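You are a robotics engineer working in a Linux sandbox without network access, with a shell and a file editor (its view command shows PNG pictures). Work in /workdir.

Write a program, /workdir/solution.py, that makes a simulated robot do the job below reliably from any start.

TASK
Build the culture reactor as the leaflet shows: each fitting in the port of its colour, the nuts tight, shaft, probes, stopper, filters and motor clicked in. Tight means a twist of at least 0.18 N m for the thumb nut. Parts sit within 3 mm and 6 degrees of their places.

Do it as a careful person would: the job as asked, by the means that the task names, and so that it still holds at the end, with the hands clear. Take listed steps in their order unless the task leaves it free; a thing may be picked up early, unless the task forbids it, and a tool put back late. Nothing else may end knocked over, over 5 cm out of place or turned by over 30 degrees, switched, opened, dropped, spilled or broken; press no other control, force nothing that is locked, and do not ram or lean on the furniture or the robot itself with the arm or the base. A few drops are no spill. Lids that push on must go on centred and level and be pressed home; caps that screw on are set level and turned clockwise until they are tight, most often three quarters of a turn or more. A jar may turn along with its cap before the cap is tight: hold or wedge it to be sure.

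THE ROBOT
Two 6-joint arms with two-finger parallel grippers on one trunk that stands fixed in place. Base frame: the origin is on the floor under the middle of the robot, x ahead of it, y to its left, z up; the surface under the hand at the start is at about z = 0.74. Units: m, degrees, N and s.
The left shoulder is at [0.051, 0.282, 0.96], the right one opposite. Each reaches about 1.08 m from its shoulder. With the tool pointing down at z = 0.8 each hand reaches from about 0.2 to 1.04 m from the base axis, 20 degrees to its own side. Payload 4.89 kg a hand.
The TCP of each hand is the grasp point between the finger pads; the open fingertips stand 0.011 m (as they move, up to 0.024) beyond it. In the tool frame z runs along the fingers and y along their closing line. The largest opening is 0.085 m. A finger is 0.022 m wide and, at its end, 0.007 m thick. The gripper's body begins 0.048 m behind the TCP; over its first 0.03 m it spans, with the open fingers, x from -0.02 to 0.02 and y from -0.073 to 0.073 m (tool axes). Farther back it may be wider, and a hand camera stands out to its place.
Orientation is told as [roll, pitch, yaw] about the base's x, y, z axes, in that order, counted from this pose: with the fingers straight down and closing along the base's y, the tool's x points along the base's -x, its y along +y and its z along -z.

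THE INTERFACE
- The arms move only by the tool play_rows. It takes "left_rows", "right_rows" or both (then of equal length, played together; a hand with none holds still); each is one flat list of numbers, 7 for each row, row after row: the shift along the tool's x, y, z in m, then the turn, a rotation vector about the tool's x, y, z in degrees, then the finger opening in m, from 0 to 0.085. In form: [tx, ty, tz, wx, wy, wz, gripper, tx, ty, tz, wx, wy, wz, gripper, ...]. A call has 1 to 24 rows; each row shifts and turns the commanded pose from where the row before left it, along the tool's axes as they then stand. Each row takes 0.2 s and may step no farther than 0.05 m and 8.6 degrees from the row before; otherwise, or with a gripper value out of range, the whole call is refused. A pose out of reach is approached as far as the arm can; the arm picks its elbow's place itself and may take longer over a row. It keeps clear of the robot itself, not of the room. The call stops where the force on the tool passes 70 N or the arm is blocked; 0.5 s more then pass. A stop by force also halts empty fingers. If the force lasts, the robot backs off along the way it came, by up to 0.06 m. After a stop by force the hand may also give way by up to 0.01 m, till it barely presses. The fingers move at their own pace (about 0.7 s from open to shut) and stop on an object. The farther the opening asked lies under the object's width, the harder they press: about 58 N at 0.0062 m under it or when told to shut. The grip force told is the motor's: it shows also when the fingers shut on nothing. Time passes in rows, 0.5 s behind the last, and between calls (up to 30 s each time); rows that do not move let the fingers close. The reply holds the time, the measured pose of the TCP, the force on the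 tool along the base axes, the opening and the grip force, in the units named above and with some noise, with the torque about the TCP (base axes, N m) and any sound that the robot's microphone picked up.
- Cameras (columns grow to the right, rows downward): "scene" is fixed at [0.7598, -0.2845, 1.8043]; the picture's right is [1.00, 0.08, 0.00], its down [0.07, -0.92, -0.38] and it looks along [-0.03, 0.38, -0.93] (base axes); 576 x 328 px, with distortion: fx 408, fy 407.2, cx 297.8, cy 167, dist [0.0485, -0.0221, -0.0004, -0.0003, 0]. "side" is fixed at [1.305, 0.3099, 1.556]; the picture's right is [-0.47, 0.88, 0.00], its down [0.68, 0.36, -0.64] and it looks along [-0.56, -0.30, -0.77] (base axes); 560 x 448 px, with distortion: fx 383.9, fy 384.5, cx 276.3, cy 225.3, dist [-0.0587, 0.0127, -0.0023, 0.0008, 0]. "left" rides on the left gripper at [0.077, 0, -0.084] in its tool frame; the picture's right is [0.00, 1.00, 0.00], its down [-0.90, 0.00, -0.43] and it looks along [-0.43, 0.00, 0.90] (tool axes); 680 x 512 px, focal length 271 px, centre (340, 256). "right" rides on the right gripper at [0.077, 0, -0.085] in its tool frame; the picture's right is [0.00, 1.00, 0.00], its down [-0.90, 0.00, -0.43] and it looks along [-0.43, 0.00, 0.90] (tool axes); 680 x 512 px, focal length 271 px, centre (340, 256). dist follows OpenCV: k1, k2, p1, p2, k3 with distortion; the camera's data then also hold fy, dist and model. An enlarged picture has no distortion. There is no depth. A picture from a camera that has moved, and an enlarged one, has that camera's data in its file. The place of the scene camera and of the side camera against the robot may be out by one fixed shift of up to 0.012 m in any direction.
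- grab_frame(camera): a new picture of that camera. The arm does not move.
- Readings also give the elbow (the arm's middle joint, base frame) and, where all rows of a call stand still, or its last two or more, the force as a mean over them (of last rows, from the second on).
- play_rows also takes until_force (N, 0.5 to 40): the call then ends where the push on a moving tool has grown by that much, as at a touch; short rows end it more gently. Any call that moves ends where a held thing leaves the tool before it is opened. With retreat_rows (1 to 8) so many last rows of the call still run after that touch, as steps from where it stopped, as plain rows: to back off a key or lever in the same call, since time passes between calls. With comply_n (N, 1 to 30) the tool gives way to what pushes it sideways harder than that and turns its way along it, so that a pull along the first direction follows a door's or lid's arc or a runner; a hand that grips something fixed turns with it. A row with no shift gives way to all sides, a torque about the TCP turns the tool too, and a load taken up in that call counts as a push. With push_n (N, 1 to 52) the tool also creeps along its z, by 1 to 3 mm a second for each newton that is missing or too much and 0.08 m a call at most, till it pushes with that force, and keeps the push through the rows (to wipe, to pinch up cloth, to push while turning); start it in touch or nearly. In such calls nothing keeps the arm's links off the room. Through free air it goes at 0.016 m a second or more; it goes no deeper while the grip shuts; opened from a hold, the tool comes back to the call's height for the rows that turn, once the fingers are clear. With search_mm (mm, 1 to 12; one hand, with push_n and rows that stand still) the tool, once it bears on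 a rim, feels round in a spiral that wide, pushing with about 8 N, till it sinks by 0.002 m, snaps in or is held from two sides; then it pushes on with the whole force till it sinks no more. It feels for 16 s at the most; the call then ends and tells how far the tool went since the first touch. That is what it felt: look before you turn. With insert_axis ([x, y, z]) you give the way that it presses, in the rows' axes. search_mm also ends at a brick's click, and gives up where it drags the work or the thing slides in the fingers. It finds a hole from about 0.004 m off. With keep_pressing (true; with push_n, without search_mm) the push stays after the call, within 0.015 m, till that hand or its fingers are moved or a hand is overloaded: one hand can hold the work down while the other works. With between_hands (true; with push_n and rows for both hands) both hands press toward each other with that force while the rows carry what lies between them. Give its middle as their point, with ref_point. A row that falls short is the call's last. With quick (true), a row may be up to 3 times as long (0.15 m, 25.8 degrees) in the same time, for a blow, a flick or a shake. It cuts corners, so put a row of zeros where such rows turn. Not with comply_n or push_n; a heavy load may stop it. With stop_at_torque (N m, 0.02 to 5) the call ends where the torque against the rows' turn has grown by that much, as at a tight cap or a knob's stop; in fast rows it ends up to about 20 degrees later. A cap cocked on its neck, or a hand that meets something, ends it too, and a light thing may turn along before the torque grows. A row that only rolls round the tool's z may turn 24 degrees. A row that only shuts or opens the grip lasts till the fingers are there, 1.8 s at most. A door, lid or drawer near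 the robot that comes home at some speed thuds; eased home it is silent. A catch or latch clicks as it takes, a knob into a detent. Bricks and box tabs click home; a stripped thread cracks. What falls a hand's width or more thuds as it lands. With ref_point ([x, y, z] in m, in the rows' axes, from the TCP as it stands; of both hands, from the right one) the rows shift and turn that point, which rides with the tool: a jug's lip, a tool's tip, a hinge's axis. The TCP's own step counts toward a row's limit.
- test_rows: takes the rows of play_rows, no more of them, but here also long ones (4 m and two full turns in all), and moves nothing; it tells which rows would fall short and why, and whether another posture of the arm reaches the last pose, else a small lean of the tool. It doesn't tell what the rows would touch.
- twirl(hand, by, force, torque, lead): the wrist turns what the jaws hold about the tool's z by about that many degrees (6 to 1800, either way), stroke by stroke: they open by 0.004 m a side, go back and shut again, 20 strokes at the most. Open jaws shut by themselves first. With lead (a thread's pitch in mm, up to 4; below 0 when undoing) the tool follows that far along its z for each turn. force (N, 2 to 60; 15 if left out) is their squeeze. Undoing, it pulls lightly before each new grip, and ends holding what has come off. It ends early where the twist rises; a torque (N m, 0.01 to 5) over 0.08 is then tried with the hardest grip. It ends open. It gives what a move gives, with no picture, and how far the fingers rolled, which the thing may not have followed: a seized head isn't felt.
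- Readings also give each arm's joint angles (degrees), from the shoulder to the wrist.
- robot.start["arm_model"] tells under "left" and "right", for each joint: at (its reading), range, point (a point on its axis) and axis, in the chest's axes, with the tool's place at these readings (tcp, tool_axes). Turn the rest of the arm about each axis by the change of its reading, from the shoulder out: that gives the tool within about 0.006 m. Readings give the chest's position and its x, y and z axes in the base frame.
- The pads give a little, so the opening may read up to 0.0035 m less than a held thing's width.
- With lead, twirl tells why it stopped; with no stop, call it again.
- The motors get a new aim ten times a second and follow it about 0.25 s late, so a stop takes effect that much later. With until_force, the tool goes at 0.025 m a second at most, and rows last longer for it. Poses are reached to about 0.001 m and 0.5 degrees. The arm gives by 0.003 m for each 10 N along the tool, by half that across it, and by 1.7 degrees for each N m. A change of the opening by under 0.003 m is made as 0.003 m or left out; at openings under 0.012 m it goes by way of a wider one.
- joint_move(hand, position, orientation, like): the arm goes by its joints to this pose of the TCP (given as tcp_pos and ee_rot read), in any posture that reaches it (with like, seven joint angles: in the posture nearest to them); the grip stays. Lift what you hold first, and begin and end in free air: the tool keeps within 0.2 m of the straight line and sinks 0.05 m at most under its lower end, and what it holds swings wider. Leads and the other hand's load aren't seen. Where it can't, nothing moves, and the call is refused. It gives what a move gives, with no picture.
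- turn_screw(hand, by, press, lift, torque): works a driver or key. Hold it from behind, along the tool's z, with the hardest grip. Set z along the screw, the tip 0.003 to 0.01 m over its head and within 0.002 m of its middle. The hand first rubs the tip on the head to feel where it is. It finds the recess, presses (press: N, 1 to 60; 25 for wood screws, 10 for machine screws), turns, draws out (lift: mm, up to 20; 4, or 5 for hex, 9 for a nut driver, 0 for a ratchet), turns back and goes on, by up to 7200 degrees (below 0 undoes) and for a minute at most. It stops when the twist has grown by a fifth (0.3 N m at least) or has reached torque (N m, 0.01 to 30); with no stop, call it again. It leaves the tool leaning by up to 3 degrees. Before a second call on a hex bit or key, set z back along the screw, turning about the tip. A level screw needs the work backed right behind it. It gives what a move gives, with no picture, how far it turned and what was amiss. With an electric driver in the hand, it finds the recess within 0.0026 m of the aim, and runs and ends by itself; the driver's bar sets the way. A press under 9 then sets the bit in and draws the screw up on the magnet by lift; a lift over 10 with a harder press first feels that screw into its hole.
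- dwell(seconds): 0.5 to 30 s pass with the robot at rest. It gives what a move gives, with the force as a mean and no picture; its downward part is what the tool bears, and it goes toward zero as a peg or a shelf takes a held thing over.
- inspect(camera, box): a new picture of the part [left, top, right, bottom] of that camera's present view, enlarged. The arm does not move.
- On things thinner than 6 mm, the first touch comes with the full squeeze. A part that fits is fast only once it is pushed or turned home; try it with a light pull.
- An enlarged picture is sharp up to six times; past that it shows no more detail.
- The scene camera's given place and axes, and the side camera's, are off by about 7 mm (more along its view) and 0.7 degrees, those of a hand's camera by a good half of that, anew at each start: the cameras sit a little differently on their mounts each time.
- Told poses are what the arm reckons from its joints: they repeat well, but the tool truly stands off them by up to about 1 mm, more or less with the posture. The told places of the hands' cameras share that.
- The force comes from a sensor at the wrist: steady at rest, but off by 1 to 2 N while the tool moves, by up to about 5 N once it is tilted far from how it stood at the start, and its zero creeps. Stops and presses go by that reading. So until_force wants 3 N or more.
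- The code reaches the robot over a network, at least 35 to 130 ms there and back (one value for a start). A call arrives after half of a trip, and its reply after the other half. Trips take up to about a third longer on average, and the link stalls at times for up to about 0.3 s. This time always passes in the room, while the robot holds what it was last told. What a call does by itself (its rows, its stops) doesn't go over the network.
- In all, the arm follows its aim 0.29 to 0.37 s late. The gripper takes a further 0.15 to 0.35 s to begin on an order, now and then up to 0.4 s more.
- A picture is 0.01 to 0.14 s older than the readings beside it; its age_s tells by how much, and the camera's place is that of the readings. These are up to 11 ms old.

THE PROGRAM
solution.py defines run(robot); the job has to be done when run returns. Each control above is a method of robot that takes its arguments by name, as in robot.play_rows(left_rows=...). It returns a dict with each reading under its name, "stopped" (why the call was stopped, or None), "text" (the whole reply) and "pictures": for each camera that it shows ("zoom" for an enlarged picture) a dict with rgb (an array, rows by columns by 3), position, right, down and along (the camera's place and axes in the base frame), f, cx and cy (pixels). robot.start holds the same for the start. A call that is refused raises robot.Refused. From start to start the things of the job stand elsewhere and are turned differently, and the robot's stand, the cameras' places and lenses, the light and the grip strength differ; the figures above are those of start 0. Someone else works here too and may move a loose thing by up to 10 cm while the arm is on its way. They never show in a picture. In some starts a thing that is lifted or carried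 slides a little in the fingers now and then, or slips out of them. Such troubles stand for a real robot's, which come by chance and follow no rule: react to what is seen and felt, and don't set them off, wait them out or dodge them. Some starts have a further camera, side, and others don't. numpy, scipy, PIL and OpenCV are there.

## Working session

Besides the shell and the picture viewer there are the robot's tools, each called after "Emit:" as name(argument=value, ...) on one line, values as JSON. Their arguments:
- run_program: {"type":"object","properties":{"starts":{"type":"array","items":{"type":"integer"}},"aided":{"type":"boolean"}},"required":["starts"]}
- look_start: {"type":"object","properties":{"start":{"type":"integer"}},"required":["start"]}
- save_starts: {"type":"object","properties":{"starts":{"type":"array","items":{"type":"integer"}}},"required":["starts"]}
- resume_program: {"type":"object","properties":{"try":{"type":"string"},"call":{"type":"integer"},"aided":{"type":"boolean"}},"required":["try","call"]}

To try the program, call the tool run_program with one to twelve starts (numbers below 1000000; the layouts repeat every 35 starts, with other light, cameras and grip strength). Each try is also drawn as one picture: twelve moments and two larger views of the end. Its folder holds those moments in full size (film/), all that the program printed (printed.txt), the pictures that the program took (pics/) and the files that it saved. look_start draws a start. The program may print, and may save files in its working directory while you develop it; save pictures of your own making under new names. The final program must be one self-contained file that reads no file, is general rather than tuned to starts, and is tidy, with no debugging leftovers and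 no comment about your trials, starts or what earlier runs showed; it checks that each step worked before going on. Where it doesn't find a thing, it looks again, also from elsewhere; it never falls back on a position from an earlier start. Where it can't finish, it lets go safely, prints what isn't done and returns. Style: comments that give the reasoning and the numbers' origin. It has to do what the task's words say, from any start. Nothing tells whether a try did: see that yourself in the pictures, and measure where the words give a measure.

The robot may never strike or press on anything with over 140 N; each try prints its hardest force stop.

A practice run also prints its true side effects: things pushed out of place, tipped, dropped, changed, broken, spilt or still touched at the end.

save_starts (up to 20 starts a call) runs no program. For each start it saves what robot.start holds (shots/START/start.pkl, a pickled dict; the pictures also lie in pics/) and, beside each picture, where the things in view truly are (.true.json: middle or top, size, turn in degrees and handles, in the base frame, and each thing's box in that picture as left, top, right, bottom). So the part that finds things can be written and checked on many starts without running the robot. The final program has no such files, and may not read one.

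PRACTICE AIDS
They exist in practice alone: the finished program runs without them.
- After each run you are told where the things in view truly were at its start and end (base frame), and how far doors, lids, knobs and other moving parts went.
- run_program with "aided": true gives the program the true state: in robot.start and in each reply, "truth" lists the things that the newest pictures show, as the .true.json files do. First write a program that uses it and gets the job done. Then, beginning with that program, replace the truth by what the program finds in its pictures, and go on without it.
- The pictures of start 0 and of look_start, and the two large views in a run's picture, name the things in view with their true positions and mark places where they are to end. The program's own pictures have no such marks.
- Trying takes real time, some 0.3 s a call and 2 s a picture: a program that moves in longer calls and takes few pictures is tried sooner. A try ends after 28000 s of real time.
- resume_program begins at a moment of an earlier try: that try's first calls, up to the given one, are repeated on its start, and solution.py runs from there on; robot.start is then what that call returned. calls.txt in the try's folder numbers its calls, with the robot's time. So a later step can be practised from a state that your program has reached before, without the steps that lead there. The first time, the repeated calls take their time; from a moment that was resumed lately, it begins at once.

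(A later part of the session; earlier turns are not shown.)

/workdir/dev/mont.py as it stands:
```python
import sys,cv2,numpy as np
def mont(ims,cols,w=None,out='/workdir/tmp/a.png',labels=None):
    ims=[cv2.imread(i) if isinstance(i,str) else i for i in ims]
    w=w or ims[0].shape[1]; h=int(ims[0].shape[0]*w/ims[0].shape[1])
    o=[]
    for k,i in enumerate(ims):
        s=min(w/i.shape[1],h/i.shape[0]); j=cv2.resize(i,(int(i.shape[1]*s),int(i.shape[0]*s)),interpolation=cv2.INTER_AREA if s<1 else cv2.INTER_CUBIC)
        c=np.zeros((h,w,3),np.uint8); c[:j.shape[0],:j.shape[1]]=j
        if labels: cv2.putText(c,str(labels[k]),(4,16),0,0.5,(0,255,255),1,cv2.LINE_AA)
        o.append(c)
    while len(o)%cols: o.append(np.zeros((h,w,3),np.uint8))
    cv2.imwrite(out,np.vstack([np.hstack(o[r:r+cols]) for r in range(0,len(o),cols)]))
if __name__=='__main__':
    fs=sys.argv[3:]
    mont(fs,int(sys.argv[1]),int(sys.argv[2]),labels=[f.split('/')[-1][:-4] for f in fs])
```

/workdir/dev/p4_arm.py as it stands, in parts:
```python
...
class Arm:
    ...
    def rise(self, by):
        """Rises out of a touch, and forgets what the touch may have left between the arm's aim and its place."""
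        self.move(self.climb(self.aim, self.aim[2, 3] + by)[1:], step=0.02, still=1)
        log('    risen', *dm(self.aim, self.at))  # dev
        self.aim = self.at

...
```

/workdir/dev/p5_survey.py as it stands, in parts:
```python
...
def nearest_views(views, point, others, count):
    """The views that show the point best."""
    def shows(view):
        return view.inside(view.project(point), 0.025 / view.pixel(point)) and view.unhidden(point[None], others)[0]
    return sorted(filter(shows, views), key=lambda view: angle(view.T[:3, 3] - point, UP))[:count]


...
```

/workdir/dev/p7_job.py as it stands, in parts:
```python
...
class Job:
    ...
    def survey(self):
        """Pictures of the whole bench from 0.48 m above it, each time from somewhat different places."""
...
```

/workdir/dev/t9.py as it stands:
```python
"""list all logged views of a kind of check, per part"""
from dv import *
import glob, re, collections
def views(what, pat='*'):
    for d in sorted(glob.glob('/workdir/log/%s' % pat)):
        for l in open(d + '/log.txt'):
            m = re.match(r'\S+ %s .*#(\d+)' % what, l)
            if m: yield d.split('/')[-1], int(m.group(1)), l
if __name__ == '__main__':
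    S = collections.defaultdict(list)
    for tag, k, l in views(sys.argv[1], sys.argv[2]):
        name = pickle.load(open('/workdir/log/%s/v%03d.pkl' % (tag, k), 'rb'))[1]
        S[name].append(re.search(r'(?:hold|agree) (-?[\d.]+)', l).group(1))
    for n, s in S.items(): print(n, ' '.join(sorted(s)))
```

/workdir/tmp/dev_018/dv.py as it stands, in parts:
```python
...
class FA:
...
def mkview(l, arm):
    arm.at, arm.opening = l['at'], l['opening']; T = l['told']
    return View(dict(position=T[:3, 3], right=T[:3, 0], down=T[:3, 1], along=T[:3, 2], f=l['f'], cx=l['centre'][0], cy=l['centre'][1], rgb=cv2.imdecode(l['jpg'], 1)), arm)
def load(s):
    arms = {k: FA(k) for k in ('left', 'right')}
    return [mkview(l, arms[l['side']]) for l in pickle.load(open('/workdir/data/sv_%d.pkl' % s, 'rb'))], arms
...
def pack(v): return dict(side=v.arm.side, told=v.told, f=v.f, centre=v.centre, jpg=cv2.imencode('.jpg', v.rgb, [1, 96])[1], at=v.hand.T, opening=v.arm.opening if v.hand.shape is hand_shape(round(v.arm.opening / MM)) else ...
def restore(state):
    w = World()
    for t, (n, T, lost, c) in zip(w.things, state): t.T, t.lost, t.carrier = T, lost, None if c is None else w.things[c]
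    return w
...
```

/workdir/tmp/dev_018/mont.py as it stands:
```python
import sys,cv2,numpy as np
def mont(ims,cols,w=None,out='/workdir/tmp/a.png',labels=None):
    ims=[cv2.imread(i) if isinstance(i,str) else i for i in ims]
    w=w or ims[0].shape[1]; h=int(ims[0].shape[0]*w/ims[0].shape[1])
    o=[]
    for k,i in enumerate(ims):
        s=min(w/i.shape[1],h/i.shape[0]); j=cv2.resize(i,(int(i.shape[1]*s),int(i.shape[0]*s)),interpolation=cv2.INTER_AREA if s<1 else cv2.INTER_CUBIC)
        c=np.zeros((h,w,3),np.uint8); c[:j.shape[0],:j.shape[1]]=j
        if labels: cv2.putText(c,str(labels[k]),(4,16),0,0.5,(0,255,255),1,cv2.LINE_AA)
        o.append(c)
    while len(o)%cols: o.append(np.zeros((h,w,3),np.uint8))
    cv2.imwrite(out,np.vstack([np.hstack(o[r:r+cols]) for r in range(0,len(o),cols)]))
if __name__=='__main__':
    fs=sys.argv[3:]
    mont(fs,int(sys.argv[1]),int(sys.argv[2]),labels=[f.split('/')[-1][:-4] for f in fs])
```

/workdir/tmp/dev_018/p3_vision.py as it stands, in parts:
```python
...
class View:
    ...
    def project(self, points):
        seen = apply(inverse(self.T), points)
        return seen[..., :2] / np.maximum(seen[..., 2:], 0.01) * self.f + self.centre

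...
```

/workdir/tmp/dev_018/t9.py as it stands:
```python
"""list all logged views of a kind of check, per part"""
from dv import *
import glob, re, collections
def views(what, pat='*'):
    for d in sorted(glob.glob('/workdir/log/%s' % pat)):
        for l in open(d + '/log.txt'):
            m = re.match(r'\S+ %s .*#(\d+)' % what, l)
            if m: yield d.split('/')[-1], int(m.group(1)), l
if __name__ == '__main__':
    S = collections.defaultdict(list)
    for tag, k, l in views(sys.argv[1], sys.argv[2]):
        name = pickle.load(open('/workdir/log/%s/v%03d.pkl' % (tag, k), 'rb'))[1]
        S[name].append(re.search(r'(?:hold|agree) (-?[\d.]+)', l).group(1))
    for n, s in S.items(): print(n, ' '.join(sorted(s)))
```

```bash
cd /workdir/dev; ./py t9.py fit '0[12][089]*' 2>&1 | cut -c1-700; grep -h -B1 -A0 "slipped\|leaves\|left the" ../log/01[89]*/log.txt | cut -c1-160 | head -50
```

```text
stirrer shaft 0.50 0.51 0.51 0.52 0.52 0.55 0.56 0.57 0.59 0.60 0.60 0.61 0.62 0.66 0.68 0.69 0.69 0.69 0.71 0.72 0.74 0.74 0.81 0.81 0.82 0.82 0.83 0.83 0.86 0.87 0.87 0.88 0.88 0.89
steel impeller 0.47 0.53 0.57 0.58 0.59 0.59 0.60 0.61 0.61 0.63 0.64 0.65 0.65 0.67 0.70 0.70 0.71 0.71 0.71 0.71 0.73 0.74 0.75 0.76 0.77 0.77 0.77 0.77 0.78 0.78 0.78 0.78 0.80 0.80 0.80 0.80 0.81 0.83 0.83 0.85 0.91 0.91 0.91 0.91 0.91 0.92
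spacer sleeve -0.02 0.26 0.73 0.73 0.74 0.77 0.78 0.79 0.79 0.80 0.81 0.81 0.82 0.82 0.82 0.83 0.83 0.83 0.84 0.84 0.84 0.85 0.85 0.85 0.85 0.85 0.85 0.85 0.86 0.86 0.86 0.86 0.86 0.87 0.87 0.87 0.87 0.87 0.88 0.88 0.88 0.88 0.88 0.88 0.88 0.88 0.89 0.89 0.89
plastic impeller 0.68 0.71 0.71 0.72 0.73 0.73 0.74 0.74 0.76 0.76 0.76 0.76 0.77 0.77 0.77 0.77 0.77 0.77 0.77 0.78 0.78 0.78 0.79 0.79 0.79 0.79 0.79 0.79 0.80 0.82 0.82 0.83 0.84 0.84 0.85 0.85 0.85 0.86 0.86 0.87 0.87 0.87 0.88 0.88
head plate -0.01 0.75 0.75 0.80 0.86 0.86 0.86 0.87 0.87 0.88 0.88 0.89 0.90 0.91 0.92 0.92 0.92 0.92 0.92 0.93 0.93 0.93 0.94 0.94 0.94 0.95 0.96 0.96
thumb nut -0.00 0.04 0.05 0.09 0.10 0.10 0.26 0.34 0.36 0.36 0.39 0.56 0.58 0.58 0.58 0.59 0.59 0.60 0.60 0.60 0.60 0.60 0.60 0.61 0.61 0.61 0.61 0.61 0.61 0.61 0.62 0.62 0.62 0.62 0.62 0.63 0.63 0.63 0.63 0.63 0.64 0.64 0.64 0.64 0.64 0.64 0.64 0.64 0.65 0.65 0.65 0.65 0.65 0.65 0.65 0.65 0.65 0.65 0.65 0.65 0.65 0.66 0.66 0.66 0.66 0.66 0.67 0.67 0.67 0.67 0.67 0.67 0.68 0.68 0.69 0.69 0.70 0.70 0.70 0.70 0.70 0.71 0.71 0.71 0.71 0.71 0.71 0.71 0.72 0.72 0.72 0.72 0.72 0.72 0.72 0.73 0.73 0.73 0.73 0.73 0.73 0.74 0.74 0.74 0.75 0.75 0.75 0.75 0.75 0.75 0.75 0.76 0.76 0.76 0.76 0.76 0.76 0.76 0.77 0.77 0.78 0.82
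drive coupling 0.01 0.02 0.72 0.77 0.78 0.78 0.79 0.79 0.79 0.79 0.80 0.81 0.81 0.82 0.83 0.83 0.83 0.84 0.84 0.85 0.85 0.87 0.87 0.89 0.90 0.90 0.90 0.90 0.91 0.92 0.94 0.94 0.94 0.94 0.94 0.94 0.95 0.95 0.95 0.96
blanking stopper 0.10 0.28 0.56 0.57 0.65 0.66 0.66 0.67 0.67 0.67 0.68 0.70 0.71 0.71 0.71 0.72 0.72 0.73 0.73 0.73 0.73 0.74 0.74 0.75 0.75 0.75 0.75 0.75 0.75 0.77 0.78 0.79 0.80 0.84
temperature probe 0.70 0.71 0.72 0.72 0.72 0.72 0.73 0.73 0.74 0.75 0.76 0.76 0.76 0.76 0.77 0.77 0.77 0.77 0.78 0.78 0.79 0.79 0.80 0.80 0.81 0.82
oxygen probe 0.59 0.61 0.65 0.67 0.68 0.68 0.68 0.69 0.69 0.70 0.70 0.70 0.71 0.71 0.72 0.73 0.73 0.73 0.73 0.74 0.74 0.74 0.75 0.76 0.76 0.76
acidity probe 0.66 0.68 0.69 0.70 0.72 0.72 0.72 0.73 0.73 0.73 0.73 0.74 0.74 0.74 0.75 0.75 0.76 0.77 0.77 0.78 0.79 0.80 0.80 0.80 0.81 0.81
vent condenser 0.49 0.61 0.62 0.63 0.67 0.68 0.68 0.68 0.69 0.69 0.70 0.70 0.71 0.71 0.72 0.72 0.72 0.72 0.72 0.74 0.75 0.76 0.76 0.77 0.77 0.78
air pipe 0.67 0.68 0.68 0.70 0.70 0.71 0.71 0.72 0.72 0.72 0.73 0.73 0.74 0.75 0.75 0.76 0.76 0.77 0.77 0.78 0.80 0.81 0.81 0.81 0.83 0.85
filter -0.01 -0.02 0.02 0.06 0.07 0.11 0.13 0.32 0.34 0.44 0.54 0.55 0.56 0.57 0.57 0.58 0.58 0.59 0.59 0.59 0.60 0.65 0.65 0.65 0.65 0.66 0.67 0.68 0.69 0.69 0.70 0.70 0.70 0.70 0.70 0.71 0.71 0.71 0.71 0.71 0.71 0.73 0.73 0.73 0.73 0.73 0.73 0.73 0.73 0.73 0.73 0.74 0.74 0.74 0.74 0.75 0.75 0.75 0.76 0.76 0.76 0.77 0.77 0.78 0.79 0.81 0.81
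motor 0.19 0.35 0.54 0.55 0.56 0.58 0.58 0.58 0.59 0.60 0.60 0.61 0.61 0.61 0.62 0.62 0.63 0.63 0.64 0.65 0.65 0.66 0.67 0.67 0.67 0.67 0.67 0.68 0.68 0.69 0.69 0.69 0.70 0.70 0.70 0.71 0.71 0.71 0.71 0.72 0.72 0.72 0.72 0.73 0.74 0.74 0.74 0.75 0.76 0.76 0.76 0.77 0.78 0.79 0.80 0.82
758/1293s      heard: thud
758/1293s     stop [766.7, -82.5, 1105.3] aim [-1.2, 0.5, 17.7] [0.4 1.  0.4] [-0.17  0.1  -0.03] stopped in row 11 (left hand): the held thing left the tool; t
758/1293s TROUBLE the motor slipped out of the fingers
--
124/212s     risen [0.1, -0.2, 0.1] [0.2, -0.0, 0.2]
125/213s     stop [615.3, 177.2, 913.9] aim [0.2, -0.0, 42.2] [-1.4  0.  -0.2] [ 0.   -0.19  0.  ] stopped in row 4 (left hand): the held thing left the tool; t
125/213s TROUBLE the steel impeller slipped out of the fingers
--
713/1277s     risen [-1.0, -0.4, -0.4] [-0.4, -0.1, 0.2]
714/1278s     stop [729.3, 278.4, 894.4] aim [-0.5, -0.1, 119.4] [-1.5  2.  -0.4] [-0.19 -0.07  0.26] stopped in row 4 (left hand): the held thing left the tool
714/1278s TROUBLE the filter slipped out of the fingers
--
817/1436s      heard: thud
817/1436s     stop [755.0, -106.4, 956.5] aim [26.2, 265.9, 60.3] [-1.7  0.8 -0.3] [-0.1  -0.23 -0.05] stopped in row 5 (left hand): the held thing left the too
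817/1436s TROUBLE the filter slipped out of the fingers
--
668/1142s      heard: thud
668/1142s     stop [767.2, -110.8, 937.6] aim [-16.9, 13.1, 77.7] [ 1.2 -0.7  0.6] [ 0.12  0.1  -0.09] stopped in row 5 (left hand): the held thing left the too
668/1142s TROUBLE the filter slipped out of the fingers
--
714/1208s     off [-0.3, 0.7, -0.4] [0.0, 0.1, -0.1]
716/1211s     stop [765.7, -110.7, 780.1] aim [-1.3, -0.5, -4.2] [0.9 0.9 3.5] [-0.02  0.04 -0.02] stopped in row 2 (left hand): the held thing left the tool; t
716/1211s TROUBLE stopped in row 2 (left hand): the held thing left the tool; the commanded pose is now the measured one
--
728/1231s grip 24.5 ([-0.2, 0.1, -0.5], [-0.0, -0.0, 0.4]) [0.6 0.  1.2]
729/1232s     stop [755.2, -116.4, 816.5] aim [0.5, -0.4, 0.8] [ 1.1 -0.3 -0.5] [-0.05  0.11 -0.09] stopped in row 4 (left hand): the held thing left the tool; 
729/1232s TROUBLE the filter slipped out of the fingers
--
855/1445s     risen [-4.1, 6.3, 4.7] [0.3, 0.1, 0.7]
857/1454s     stop [692.5, -207.0, 810.6] aim [0.8, -0.8, 1.0] [-0.3 -0.4 -0.1] [ 0.04  0.   -0.02] stopped in row 13 (right hand): the held thing left the tool
857/1454s TROUBLE the motor slipped out of the fingers
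--
358/685s      heard: thud
358/685s     stop [811.3, 242.5, 938.1] aim [-66.8, -65.0, -6.8] [ 0.1 -0.7  0.2] [0.11 0.02 0.02] stopped in row 8 (left hand): the held thing left the tool; t
358/685s TROUBLE the thumb nut slipped out of the fingers
--
587/1043s     stop [747.7, 180.1, 900.5] aim [-1.0, 0.5, -9.3] [ 0.4 -0.6  0.2] [0.07 0.04 0.02] stopped in row 2 (left hand): the force on the tool changed by 
587/1043s TROUBLE the thumb nut slipped out of the fingers
--
434/838s      heard: thud
434/838s     stop [588.0, 175.3, 948.7] aim [-0.4, -0.2, 0.3] [-0.3  0.1  0.9] [-0.02 -0.07 -0.04] stopped in row 5 (left hand): the held thing left the tool; t
434/838s TROUBLE the drive coupling slipped out of the fingers
```

```bash
cd /workdir/dev; ls ../log/019_start11/sv* ../log/019_start8/sv* ../log/019_start7/sv* | tr '\n' ' '; cat > t16.py <<'E'
from dv import *
L, state = pickle.load(open('/workdir/log/019_start11/sv3.pkl', 'rb')); arms = {k: FA(k) for k in ('left', 'right')}
V = []
for l in L: arms[l['side']].camera_fix = l['fix']; V.append(mkview(l, arms[l['side']]))
w = restore(state); b = w.one('base')
near = nearest_views(V, b.middle + .1 * UP, [], 4)
cv2.imwrite('/workdir/tmp/a.png', np.vstack([np.hstack([v.rgb[:, :, ::-1] for v in near[k:k + 2]]) for k in (0, 2)]))
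E
./py t16.py
```

```text
../log/019_start11/sv1.pkl ../log/019_start11/sv2.pkl ../log/019_start11/sv3.pkl ../log/019_start11/sv4.pkl ../log/019_start7/sv1.pkl ../log/019_start7/sv10.pkl ../log/019_start7/sv11.pkl ../log/019_start7/sv2.pkl ../log/019_start7/sv3.pkl ../log/019_start7/sv4.pkl ../log/019_start7/sv5.pkl ../log/019_start7/sv6.pkl ../log/019_start7/sv7.pkl ../log/019_start7/sv8.pkl ../log/019_start7/sv9.pkl ../log/019_start8/sv1.pkl ../log/019_start8/sv10.pkl ../log/019_start8/sv11.pkl ../log/019_start8/sv12.pkl ../log/019_start8/sv13.pkl ../log/019_start8/sv14.pkl ../log/019_start8/sv15.pkl ../log/019_start8/sv16.pkl ../log/019_start8/sv17.pkl ../log/019_start8/sv18.pkl ../log/019_start8/sv19.pkl ../log/019_start8/sv2.pkl ../log/019_start8/sv3.pkl ../log/019_start8/sv4.pkl ../log/019_start8/sv5.pkl ../log/019_start8/sv6.pkl ../log/019_start8/sv7.pkl ../log/019_start8/sv8.pkl ../log/019_start8/sv9.pkl Traceback (most recent call last):
  File "/workdir/dev/t16.py", line 7, in <module>
    cv2.imwrite('/workdir/tmp/a.png', np.vstack([np.hstack([v.rgb[:, :, ::-1] for v in near[k:k + 2]]) for k in (0, 2)]))
                                                 ~~~~~~~~~^^^^^^^^^^^^^^^^^^^^^^^^^^^^^^^^^^^^^^^^^^^^
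    return _nx.concatenate(arrs, 1, dtype=dtype, casting=casting)
           ~~~~~~~~~~~~~~~^^^^^^^^^^^^^^^^^^^^^^^^^^^^^^^^^^^^^^^
ValueError: need at least one array to concatenate
```

```bash
cd /workdir/dev; cat > t16.py <<'E'
from dv import *
def loadsv(f):
    L, state = pickle.load(open('/workdir/log/%s.pkl' % f, 'rb')); arms = {k: FA(k) for k in ('left', 'right')}; V = []
    for l in L: arms[l['side']].camera_fix = l['fix']; V.append(mkview(l, arms[l['side']]))
    return V, restore(state)
def grid(ims, n):
    ims = list(ims) + [0 * ims[0]] * (-len(ims) % n)
    return np.vstack([np.hstack(ims[k:k + n]) for k in range(0, len(ims), n)])
if __name__ == '__main__':
    V, w = loadsv('019_start11/sv3'); b = w.one('base')
    near = sorted(V, key=lambda v: np.linalg.norm(v.project(b.middle) - v.size / 2))[:4]
    cv2.imwrite('/workdir/tmp/a.png', grid([v.rgb[:, :, ::-1] for v in near], 2))
E
./py t16.py
```

```text
(no output)
```

View /workdir/tmp/a.png

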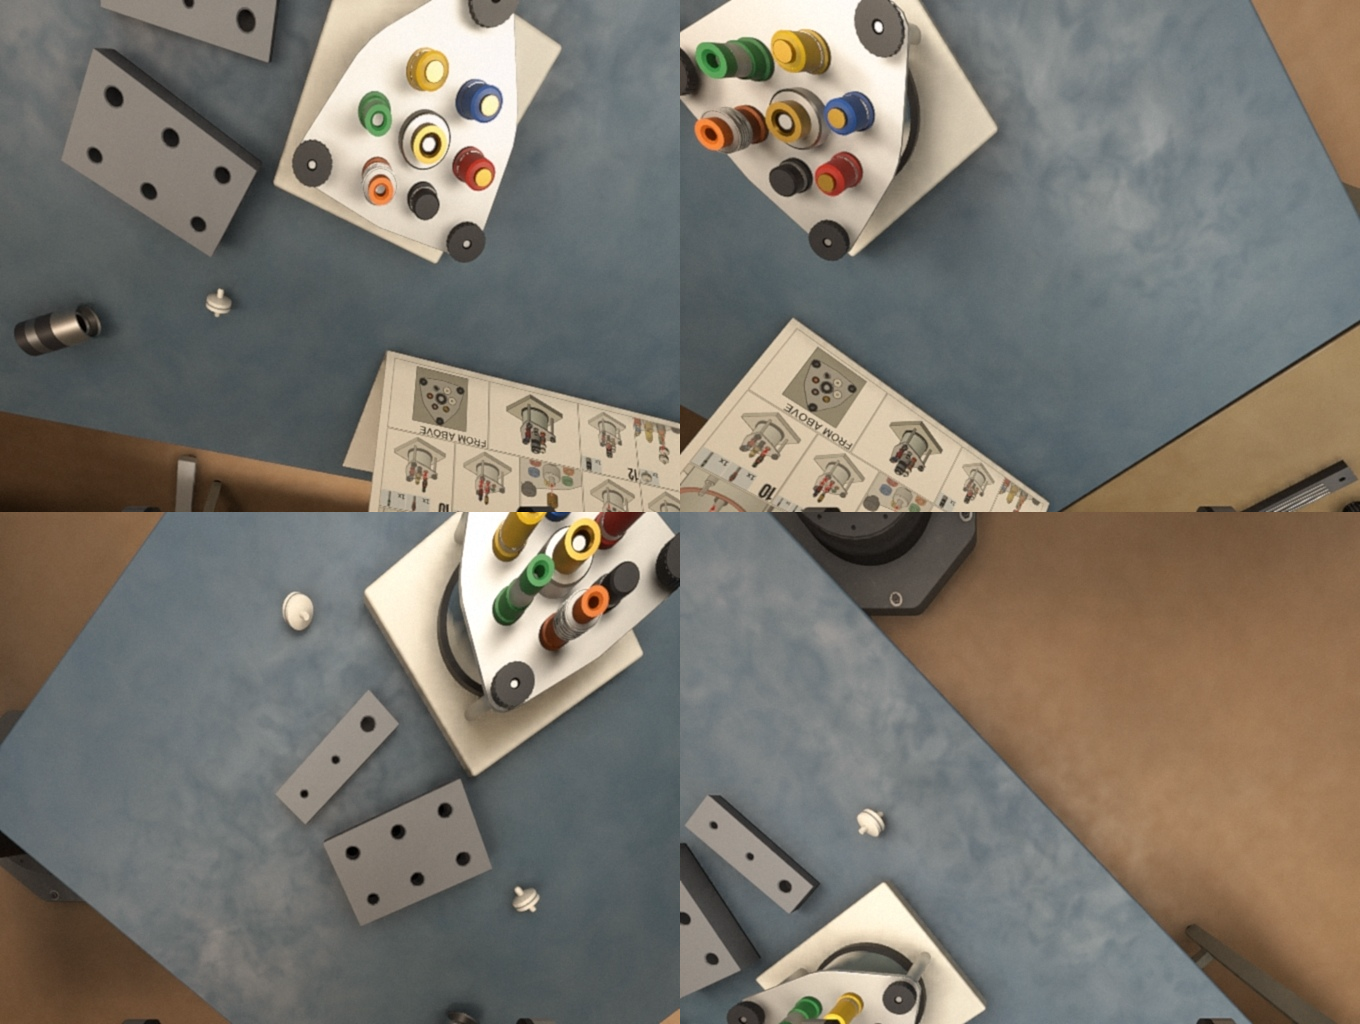

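```bash
cd /workdir; cat > solution.py <<'E'
import sys; sys.path.insert(0, '/workdir/dev')
import faulthandler, os, pickle
from p7_job import *
from dv import pack
def run(robot):
    faulthandler.dump_traceback_later(900, exit=True)
    job = Job(robot)
    for hand in job.hands: hand.rise(CRUISE + 0.01 - hand.aim[2, 3])
    views = job.survey(); d = '/workdir/log/' + os.path.basename(os.getcwd()); os.makedirs(d, exist_ok=True)
    pickle.dump(([pack(v) for v in views], None), open(d + '/sv1.pkl', 'wb'))
E
df -h /workdir | tail -1; du -sh /workdir/runs /workdir/log
```

```text
/dev/vda        252G  3.8G   78G   5% /
1.4G	/workdir/runs
521M	/workdir/log
```

Emit:
run_program(starts=[6,10,15,16,18,21,23,24,25], aided=true)

```text
start 6: the program ran to its end; ended at 53 s after 40 calls; force stops 0; side effects: none; picture: runs/022_start6/film.png
truly, at the start (base frame, m): reactor base middle [0.715, -0.07, 0.806], turned 180.0 degrees; steel impeller middle [0.601, 0.084, 0.75], turned -147.0 degrees; spacer sleeve middle [0.763, 0.075, 0.75], turned 84.0 degrees; plastic impeller middle [0.826, 0.194, 0.75], turned -52.0 degrees; drive coupling middle [0.65, 0.202, 0.749], turned -4.0 degrees; head plate middle [0.975, -0.029, 0.752], turned -86.0 degrees; air pipe middle [0.51, -0.212, 0.804], turned 157.0 degrees; vent condenser middle [0.571, -0.187, 0.787], turned 157.0 degrees; stirrer shaft middle [0.468, -0.194, 0.804], turned 157.0 degrees; thumb nut middle [0.845, 0.053, 0.749], turned 14.0 degrees; thumb nut middle [0.726, -0.215, 0.749], turned -106.0 degrees; thumb nut middle [0.707, 0.078, 0.749], turned 126.0 degrees; acidity probe middle [0.529, -0.168, 0.799], turned 157.0 degrees; oxygen probe middle [0.552, -0.231, 0.799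], turned 157.0 degrees; temperature probe middle [0.487, -0.15, 0.794], turned 157.0 degrees; blanking stopper middle [0.389, -0.191, 0.749], turned 78.0 degrees
truly, at the end (base frame, m): reactor base middle [0.715, -0.07, 0.806], turned 180.0 degrees; steel impeller middle [0.601, 0.084, 0.75], turned -147.0 degrees; spacer sleeve middle [0.763, 0.075, 0.75], turned 84.0 degrees; plastic impeller middle [0.826, 0.194, 0.75], turned -52.0 degrees; drive coupling middle [0.65, 0.202, 0.749], turned -4.0 degrees; head plate middle [0.975, -0.029, 0.752], turned -86.0 degrees; air pipe middle [0.51, -0.212, 0.804], turned 157.0 degrees; vent condenser middle [0.571, -0.187, 0.787], turned 157.0 degrees; stirrer shaft middle [0.468, -0.194, 0.804], turned 157.0 degrees; thumb nut middle [0.845, 0.053, 0.749], turned 14.0 degrees; thumb nut middle [0.726, -0.215, 0.749], turned -106.0 degrees; thumb nut middle [0.707, 0.078, 0.749], turned 126.0 degrees; acidity probe middle [0.529, -0.168, 0.799], turned 157.0 degrees; oxygen probe middle [0.552, -0.231, 0.799], turned 157.0 degrees; temperature probe middle [0.487, -0.15, 0.794], turned 157.0 degrees; blanking stopper middle [0.389, -0.191, 0.749], turned 78.0 degrees

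start 10: the program ran to its end; ended at 51 s after 40 calls; force stops 0; side effects: none; picture: runs/022_start10/film.png
truly, at the start (base frame, m): reactor base middle [0.833, 0.088, 0.806], turned -126.0 degrees; steel impeller middle [0.974, 0.194, 0.75], turned -131.0 degrees; spacer sleeve middle [0.694, -0.009, 0.75], turned 17.0 degrees; plastic impeller middle [0.58, 0.103, 0.75], turned -122.0 degrees; drive coupling middle [0.62, -0.134, 0.749], turned -157.0 degrees; head plate middle [1.044, 0.353, 0.752], turned -23.0 degrees; air pipe middle [0.787, -0.141, 0.804], turned -124.0 degrees; vent condenser middle [0.773, -0.076, 0.787], turned -124.0 degrees; stirrer shaft middle [0.761, -0.179, 0.804], turned -124.0 degrees; thumb nut middle [0.634, 0.283, 0.749], turned 67.0 degrees; thumb nut middle [0.818, 0.28, 0.749], turned -29.0 degrees; thumb nut middle [0.744, 0.324, 0.749], turned -118.0 degrees; acidity probe middle [0.747, -0.114, 0.799], turned -124.0 degrees; oxygen probe middle [0.813, -0.103, 0.799], turned -124.0 degrees; temperature probe middle [0.721, -0.152, 0.794], turned -124.0 degrees; blanking stopper middle [0.513, 0.045, 0.749], turned -30.0 degrees
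truly, at the end (base frame, m): reactor base middle [0.833, 0.088, 0.806], turned -126.0 degrees; steel impeller middle [0.974, 0.194, 0.75], turned -131.0 degrees; spacer sleeve middle [0.694, -0.009, 0.75], turned 17.0 degrees; plastic impeller middle [0.58, 0.103, 0.75], turned -122.0 degrees; drive coupling middle [0.62, -0.134, 0.749], turned -157.0 degrees; head plate middle [1.044, 0.353, 0.752], turned -23.0 degrees; air pipe middle [0.787, -0.141, 0.804], turned -124.0 degrees; vent condenser middle [0.773, -0.076, 0.787], turned -124.0 degrees; stirrer shaft middle [0.761, -0.179, 0.804], turned -124.0 degrees; thumb nut middle [0.634, 0.283, 0.749], turned 67.0 degrees; thumb nut middle [0.818, 0.28, 0.749], turned -29.0 degrees; thumb nut middle [0.744, 0.324, 0.749], turned -118.0 degrees; acidity probe middle [0.747, -0.114, 0.799], turned -124.0 degrees; oxygen probe middle [0.813, -0.103, 0.799], turned -124.0 degrees; temperature probe middle [0.721, -0.152, 0.794], turned -124.0 degrees; blanking stopper middle [0.513, 0.045, 0.749], turned -30.0 degrees

start 15: the program ran to its end; ended at 49 s after 40 calls; force stops 0; side effects: none; picture: runs/022_start15/film.png
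truly, at the start (base frame, m): reactor base middle [0.915, 0.043, 0.806], turned -131.0 degrees; steel impeller middle [0.786, 0.225, 0.75], turned -168.0 degrees; spacer sleeve middle [0.916, 0.391, 0.75], turned -97.0 degrees; plastic impeller middle [0.862, 0.282, 0.75], turned 129.0 degrees; drive coupling middle [0.853, -0.107, 0.749], turned 32.0 degrees; head plate middle [1.082, 0.212, 0.752], turned -124.0 degrees; air pipe middle [0.754, -0.122, 0.804], turned -137.0 degrees; vent condenser middle [0.755, -0.056, 0.787], turned -137.0 degrees; stirrer shaft middle [0.72, -0.154, 0.804], turned -137.0 degrees; thumb nut middle [0.94, 0.306, 0.749], turned -69.0 degrees; thumb nut middle [0.937, 0.443, 0.749], turned -165.0 degrees; thumb nut middle [0.891, 0.217, 0.749], turned -150.0 degrees; acidity probe middle [0.721, -0.087, 0.799], turned -137.0 degrees; oxygen probe middle [0.788, -0.091, 0.799], turned -137.0 degrees; temperature probe middle [0.688, -0.118, 0.794], turned -137.0 degrees; blanking stopper middle [0.731, -0.301, 0.749], turned 8.0 degrees
truly, at the end (base frame, m): reactor base middle [0.915, 0.043, 0.806], turned -131.0 degrees; steel impeller middle [0.786, 0.225, 0.75], turned -168.0 degrees; spacer sleeve middle [0.916, 0.391, 0.75], turned -97.0 degrees; plastic impeller middle [0.862, 0.282, 0.75], turned 129.0 degrees; drive coupling middle [0.853, -0.107, 0.749], turned 32.0 degrees; head plate middle [1.082, 0.212, 0.752], turned -124.0 degrees; air pipe middle [0.754, -0.122, 0.804], turned -137.0 degrees; vent condenser middle [0.755, -0.056, 0.787], turned -137.0 degrees; stirrer shaft middle [0.72, -0.154, 0.804], turned -137.0 degrees; thumb nut middle [0.94, 0.306, 0.749], turned -69.0 degrees; thumb nut middle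 [0.937, 0.443, 0.749], turned -165.0 degrees; thumb nut middle [0.891, 0.217, 0.749], turned -150.0 degrees; acidity probe middle [0.721, -0.087, 0.799], turned -137.0 degrees; oxygen probe middle [0.788, -0.091, 0.799], turned -137.0 degrees; temperature probe middle [0.688, -0.118, 0.794], turned -137.0 degrees; blanking stopper middle [0.731, -0.301, 0.749], turned 8.0 degrees

start 16: the program ran to its end; ended at 53 s after 40 calls; force stops 0; side effects: none; picture: runs/022_start16/film.png
truly, at the start (base frame, m): reactor base middle [0.698, -0.035, 0.806], turned 168.0 degrees; steel impeller middle [0.7, 0.165, 0.75], turned 41.0 degrees; spacer sleeve middle [0.746, 0.218, 0.75], turned -57.0 degrees; plastic impeller middle [0.345, -0.006, 0.75], turned 169.0 degrees; drive coupling middle [0.351, 0.06, 0.749], turned -28.0 degrees; head plate middle [0.99, -0.105, 0.752], turned 20.0 degrees; air pipe middle [0.5, -0.124, 0.804], turned 179.0 degrees; vent condenser middle [0.546, -0.077, 0.787], turned 179.0 degrees; stirrer shaft middle [0.454, -0.124, 0.804], turned 179.0 degrees; thumb nut middle [0.85, -0.165, 0.749], turned -165.0 degrees; thumb nut middle [0.861, 0.026, 0.749], turned 104.0 degrees; thumb nut middle [0.979, 0.059, 0.749], turned -84.0 degrees; acidity probe middle [0.5, -0.076, 0.799], turned 179.0 degrees; oxygen probe middle [0.546, -0.125, 0.799], turned 179.0 degrees; temperature probe middle [0.454, -0.076, 0.794], turned 179.0 degrees; blanking stopper middle [0.392, -0.072, 0.749], turned 23.0 degrees
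truly, at the end (base frame, m): reactor base middle [0.698, -0.035, 0.806], turned 168.0 degrees; steel impeller middle [0.7, 0.165, 0.75], turned 41.0 degrees; spacer sleeve middle [0.746, 0.218, 0.75], turned -57.0 degrees; plastic impeller middle [0.345, -0.006, 0.75], turned 169.0 degrees; drive coupling middle [0.351, 0.06, 0.749], turned -28.0 degrees; head plate middle [0.99, -0.105, 0.752], turned 20.0 degrees; air pipe middle [0.5, -0.124, 0.804], turned 179.0 degrees; vent condenser middle [0.546, -0.077, 0.787], turned 179.0 degrees; stirrer shaft middle [0.454, -0.124, 0.804], turned 179.0 degrees; thumb nut middle [0.85, -0.165, 0.749], turned -165.0 degrees; thumb nut middle [0.861, 0.026, 0.749], turned 104.0 degrees; thumb nut middle [0.979, 0.059, 0.749], turned -84.0 degrees; acidity probe middle [0.5, -0.076, 0.799], turned 179.0 degrees; oxygen probe middle [0.546, -0.125, 0.799], turned 179.0 degrees; temperature probe middle [0.454, -0.076, 0.794], turned 179.0 degrees; blanking stopper middle [0.392, -0.072, 0.749], turned 23.0 degrees

start 18: the program ran to its end; ended at 51 s after 40 calls; force stops 0; side effects: none; picture: runs/022_start18/film.png
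truly, at the start (base frame, m): reactor base middle [0.863, 0.089, 0.806], turned 44.0 degrees; steel impeller middle [0.904, 0.281, 0.75], turned -110.0 degrees; spacer sleeve middle [0.784, 0.329, 0.75], turned 18.0 degrees; plastic impeller middle [0.781, 0.253, 0.75], turned -121.0 degrees; drive coupling middle [0.512, -0.02, 0.749], turned 156.0 degrees; head plate middle [1.084, 0.343, 0.752], turned -64.0 degrees; air pipe middle [0.807, -0.118, 0.804], turned -144.0 degrees; vent condenser middle [0.817, -0.052, 0.787], turned -144.0 degrees; stirrer shaft middle [0.77, -0.145, 0.804], turned -144.0 degrees; thumb nut middle [0.865, 0.388, 0.749], turned -76.0 degrees; thumb nut middle [0.936, 0.209, 0.749], turned -168.0 degrees; thumb nut middle [0.763, 0.176, 0.749], turned -64.0 degrees; acidity probe middle [0.779, -0.079, 0.799], turned -144.0 degrees; oxygen probe middle [0.845, -0.091, 0.799], turned -144.0 degrees; temperature probe middle [0.742, -0.106, 0.794], turned -144.0 degrees; blanking stopper middle [0.592, 0.218, 0.749], turned 121.0 degrees
truly, at the end (base frame, m): reactor base middle [0.863, 0.089, 0.806], turned 44.0 degrees; steel impeller middle [0.904, 0.281, 0.75], turned -110.0 degrees; spacer sleeve middle [0.784, 0.329, 0.75], turned 18.0 degrees; plastic impeller middle [0.781, 0.253, 0.75], turned -121.0 degrees; drive coupling middle [0.512, -0.02, 0.749], turned 156.0 degrees; head plate middle [1.084, 0.343, 0.752], turned -64.0 degrees; air pipe middle [0.807, -0.118, 0.804], turned -144.0 degrees; vent condenser middle [0.817, -0.052, 0.787], turned -144.0 degrees; stirrer shaft middle [0.77, -0.145, 0.804], turned -144.0 degrees; thumb nut middle [0.865, 0.388, 0.749], turned -76.0 degrees; thumb nut middle [0.936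, 0.209, 0.749], turned -168.0 degrees; thumb nut middle [0.763, 0.176, 0.749], turned -64.0 degrees; acidity probe middle [0.779, -0.079, 0.799], turned -144.0 degrees; oxygen probe middle [0.845, -0.091, 0.799], turned -144.0 degrees; temperature probe middle [0.742, -0.106, 0.794], turned -144.0 degrees; blanking stopper middle [0.592, 0.218, 0.749], turned 121.0 degrees

start 21: the program ran to its end; ended at 51 s after 40 calls; force stops 0; side effects: none; picture: runs/022_start21/film.png
truly, at the start (base frame, m): reactor base middle [0.89, 0.155, 0.806], turned -141.0 degrees; steel impeller middle [0.852, 0.323, 0.75], turned -75.0 degrees; spacer sleeve middle [0.916, 0.496, 0.75], turned 43.0 degrees; plastic impeller middle [0.971, 0.414, 0.75], turned 54.0 degrees; drive coupling middle [0.668, 0.205, 0.749], turned -25.0 degrees; head plate middle [1.094, 0.346, 0.752], turned 38.0 degrees; air pipe middle [0.802, -0.016, 0.804], turned -134.0 degrees; vent condenser middle [0.8, 0.051, 0.787], turned -134.0 degrees; stirrer shaft middle [0.77, -0.049, 0.804], turned -134.0 degrees; thumb nut middle [0.84, 0.437, 0.749], turned 55.0 degrees; thumb nut middle [0.764, 0.223, 0.749], turned 170.0 degrees; thumb nut middle [0.99, 0.258, 0.749], turned -155.0 degrees; acidity probe middle [0.768, 0.018, 0.799], turned -134.0 degrees; oxygen probe middle [0.835, 0.017, 0.799], turned -134.0 degrees; temperature probe middle [0.736, -0.015, 0.794], turned -134.0 degrees; blanking stopper middle [0.879, -0.125, 0.749], turned -147.0 degrees
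truly, at the end (base frame, m): reactor base middle [0.89, 0.155, 0.806], turned -141.0 degrees; steel impeller middle [0.852, 0.323, 0.75], turned -75.0 degrees; spacer sleeve middle [0.916, 0.496, 0.75], turned 43.0 degrees; plastic impeller middle [0.971, 0.414, 0.75], turned 54.0 degrees; drive coupling middle [0.668, 0.205, 0.749], turned -25.0 degrees; head plate middle [1.094, 0.346, 0.752], turned 38.0 degrees; air pipe middle [0.802, -0.016, 0.804], turned -134.0 degrees; vent condenser middle [0.8, 0.051, 0.787], turned -134.0 degrees; stirrer shaft middle [0.77, -0.049, 0.804], turned -134.0 degrees; thumb nut middle [0.84, 0.437, 0.749], turned 55.0 degrees; thumb nut middle [0.764, 0.223, 0.749], turned 170.0 degrees; thumb nut middle [0.99, 0.258, 0.749], turned -155.0 degrees; acidity probe middle [0.768, 0.018, 0.799], turned -134.0 degrees; oxygen probe middle [0.835, 0.017, 0.799], turned -134.0 degrees; temperature probe middle [0.736, -0.015, 0.794], turned -134.0 degrees; blanking stopper middle [0.879, -0.125, 0.749], turned -147.0 degrees

start 23: the program ran to its end; ended at 53 s after 40 calls; force stops 0; side effects: none; picture: runs/022_start23/film.png
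truly, at the start (base frame, m): reactor base middle [0.826, 0.112, 0.806], turned -131.0 degrees; steel impeller middle [0.912, -0.026, 0.75], turned -175.0 degrees; spacer sleeve middle [0.53, -0.044, 0.75], turned -54.0 degrees; plastic impeller middle [0.804, 0.436, 0.75], turned 12.0 degrees; drive coupling middle [0.538, -0.195, 0.749], turned -120.0 degrees; head plate middle [1.034, 0.273, 0.752], turned -127.0 degrees; air pipe middle [0.707, -0.083, 0.804], turned -135.0 degrees; vent condenser middle [0.706, -0.016, 0.787], turned -135.0 degrees; stirrer shaft middle [0.675, -0.115, 0.804], turned -135.0 degrees; thumb nut middle [0.947, 0.355, 0.749], turned 77.0 degrees; thumb nut middle [0.848, 0.287, 0.749], turned 133.0 degrees; thumb nut middle [0.756, 0.232, 0.749], turned -100.0 degrees; acidity probe middle [0.673, -0.049, 0.799], turned -135.0 degrees; oxygen probe middle [0.74, -0.05, 0.799], turned -135.0 degrees; temperature probe middle [0.641, -0.082, 0.794], turned -135.0 degrees; blanking stopper middle [0.696, 0.203, 0.749], turned -39.0 degrees
truly, at the end (base frame, m): reactor base middle [0.826, 0.112, 0.806], turned -131.0 degrees; steel impeller middle [0.912, -0.026, 0.75], turned -175.0 degrees; spacer sleeve middle [0.53, -0.044, 0.75], turned -54.0 degrees; plastic impeller middle [0.804, 0.436, 0.75], turned 12.0 degrees; drive coupling middle [0.538, -0.195, 0.749], turned -120.0 degrees; head plate middle [1.034, 0.273, 0.752], turned -127.0 degrees; air pipe middle [0.707, -0.083, 0.804], turned -135.0 degrees; vent condenser middle [0.706, -0.016, 0.787], turned -135.0 degrees; stirrer shaft middle [0.675, -0.115, 0.804], turned -135.0 degrees; thumb nut middle [0.947, 0.355, 0.749], turned 77.0 degrees; thumb nut middle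 [0.848, 0.287, 0.749], turned 133.0 degrees; thumb nut middle [0.756, 0.232, 0.749], turned -100.0 degrees; acidity probe middle [0.673, -0.049, 0.799], turned -135.0 degrees; oxygen probe middle [0.74, -0.05, 0.799], turned -135.0 degrees; temperature probe middle [0.641, -0.082, 0.794], turned -135.0 degrees; blanking stopper middle [0.696, 0.203, 0.749], turned -39.0 degrees

start 24: the program ran to its end; ended at 50 s after 40 calls; force stops 0; side effects: none; picture: runs/022_start24/film.png
truly, at the start (base frame, m): reactor base middle [0.719, -0.004, 0.806], turned -178.0 degrees; steel impeller middle [0.766, 0.183, 0.75], turned 88.0 degrees; spacer sleeve middle [0.613, 0.204, 0.75], turned 168.0 degrees; plastic impeller middle [0.755, 0.247, 0.75], turned -133.0 degrees; drive coupling middle [0.448, 0.046, 0.749], turned -44.0 degrees; head plate middle [0.978, -0.014, 0.752], turned 72.0 degrees; air pipe middle [0.529, -0.111, 0.804], turned 169.0 degrees; vent condenser middle [0.583, -0.073, 0.787], turned 169.0 degrees; stirrer shaft middle [0.484, -0.102, 0.804], turned 169.0 degrees; thumb nut middle [0.569, 0.242, 0.749], turned 101.0 degrees; thumb nut middle [0.666, 0.241, 0.749], turned -141.0 degrees; thumb nut middle [0.864, 0.158, 0.749], turned 28.0 degrees; acidity probe middle [0.538, -0.064, 0.799], turned 169.0 degrees; oxygen probe middle [0.574, -0.12, 0.799], turned 169.0 degrees; temperature probe middle [0.493, -0.055, 0.794], turned 169.0 degrees; blanking stopper middle [0.411, -0.059, 0.749], turned 131.0 degrees
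truly, at the end (base frame, m): reactor base middle [0.719, -0.004, 0.806], turned -178.0 degrees; steel impeller middle [0.766, 0.183, 0.75], turned 88.0 degrees; spacer sleeve middle [0.613, 0.204, 0.75], turned 168.0 degrees; plastic impeller middle [0.755, 0.247, 0.75], turned -133.0 degrees; drive coupling middle [0.448, 0.046, 0.749], turned -44.0 degrees; head plate middle [0.978, -0.014, 0.752], turned 72.0 degrees; air pipe middle [0.529, -0.111, 0.804], turned 169.0 degrees; vent condenser middle [0.583, -0.073, 0.787], turned 169.0 degrees; stirrer shaft middle [0.484, -0.102, 0.804], turned 169.0 degrees; thumb nut middle [0.569, 0.242, 0.749], turned 101.0 degrees; thumb nut middle [0.666, 0.241, 0.749], turned -141.0 degrees; thumb nut middle [0.864, 0.158, 0.749], turned 28.0 degrees; acidity probe middle [0.538, -0.064, 0.799], turned 169.0 degrees; oxygen probe middle [0.574, -0.12, 0.799], turned 169.0 degrees; temperature probe middle [0.493, -0.055, 0.794], turned 169.0 degrees; blanking stopper middle [0.411, -0.059, 0.749], turned 131.0 degrees

start 25: the program ran to its end; ended at 50 s after 40 calls; force stops 0; side effects: none; picture: runs/022_start25/film.png
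truly, at the start (base frame, m): reactor base middle [0.715, -0.011, 0.806], turned -80.0 degrees; steel impeller middle [0.621, 0.127, 0.75], turned -89.0 degrees; spacer sleeve middle [0.451, 0.12, 0.75], turned -64.0 degrees; plastic impeller middle [0.464, 0.169, 0.75], turned -166.0 degrees; drive coupling middle [0.578, 0.209, 0.749], turned -149.0 degrees; head plate middle [1.005, -0.032, 0.752], turned -129.0 degrees; air pipe middle [0.455, -0.084, 0.804], turned 180.0 degrees; vent condenser middle [0.501, -0.036, 0.787], turned 180.0 degrees; stirrer shaft middle [0.409, -0.084, 0.804], turned 180.0 degrees; thumb nut middle [0.672, 0.212, 0.749], turned 177.0 degrees; thumb nut middle [0.826, 0.244, 0.749], turned -168.0 degrees; thumb nut middle [0.846, 0.148, 0.749], turned -39.0 degrees; acidity probe middle [0.455, -0.036, 0.799], turned 180.0 degrees; oxygen probe middle [0.501, -0.084, 0.799], turned 180.0 degrees; temperature probe middle [0.409, -0.036, 0.794], turned 180.0 degrees; blanking stopper middle [0.272, -0.085, 0.749], turned 114.0 degrees
truly, at the end (base frame, m): reactor base middle [0.715, -0.011, 0.806], turned -80.0 degrees; steel impeller middle [0.621, 0.127, 0.75], turned -89.0 degrees; spacer sleeve middle [0.451, 0.12, 0.75], turned -64.0 degrees; plastic impeller middle [0.464, 0.169, 0.75], turned -166.0 degrees; drive coupling middle [0.578, 0.209, 0.749], turned -149.0 degrees; head plate middle [1.005, -0.032, 0.752], turned -129.0 degrees; air pipe middle [0.455, -0.084, 0.804], turned 180.0 degrees; vent condenser middle [0.501, -0.036, 0.787], turned 180.0 degrees; stirrer shaft middle [0.409, -0.084, 0.804], turned 180.0 degrees; thumb nut middle [0.672, 0.212, 0.749], turned 177.0 degrees; thumb nut middle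 [0.826, 0.244, 0.749], turned -168.0 degrees; thumb nut middle [0.846, 0.148, 0.749], turned -39.0 degrees; acidity probe middle [0.455, -0.036, 0.799], turned 180.0 degrees; oxygen probe middle [0.501, -0.084, 0.799], turned 180.0 degrees; temperature probe middle [0.409, -0.036, 0.794], turned 180.0 degrees; blanking stopper middle [0.272, -0.085, 0.749], turned 114.0 degrees
```

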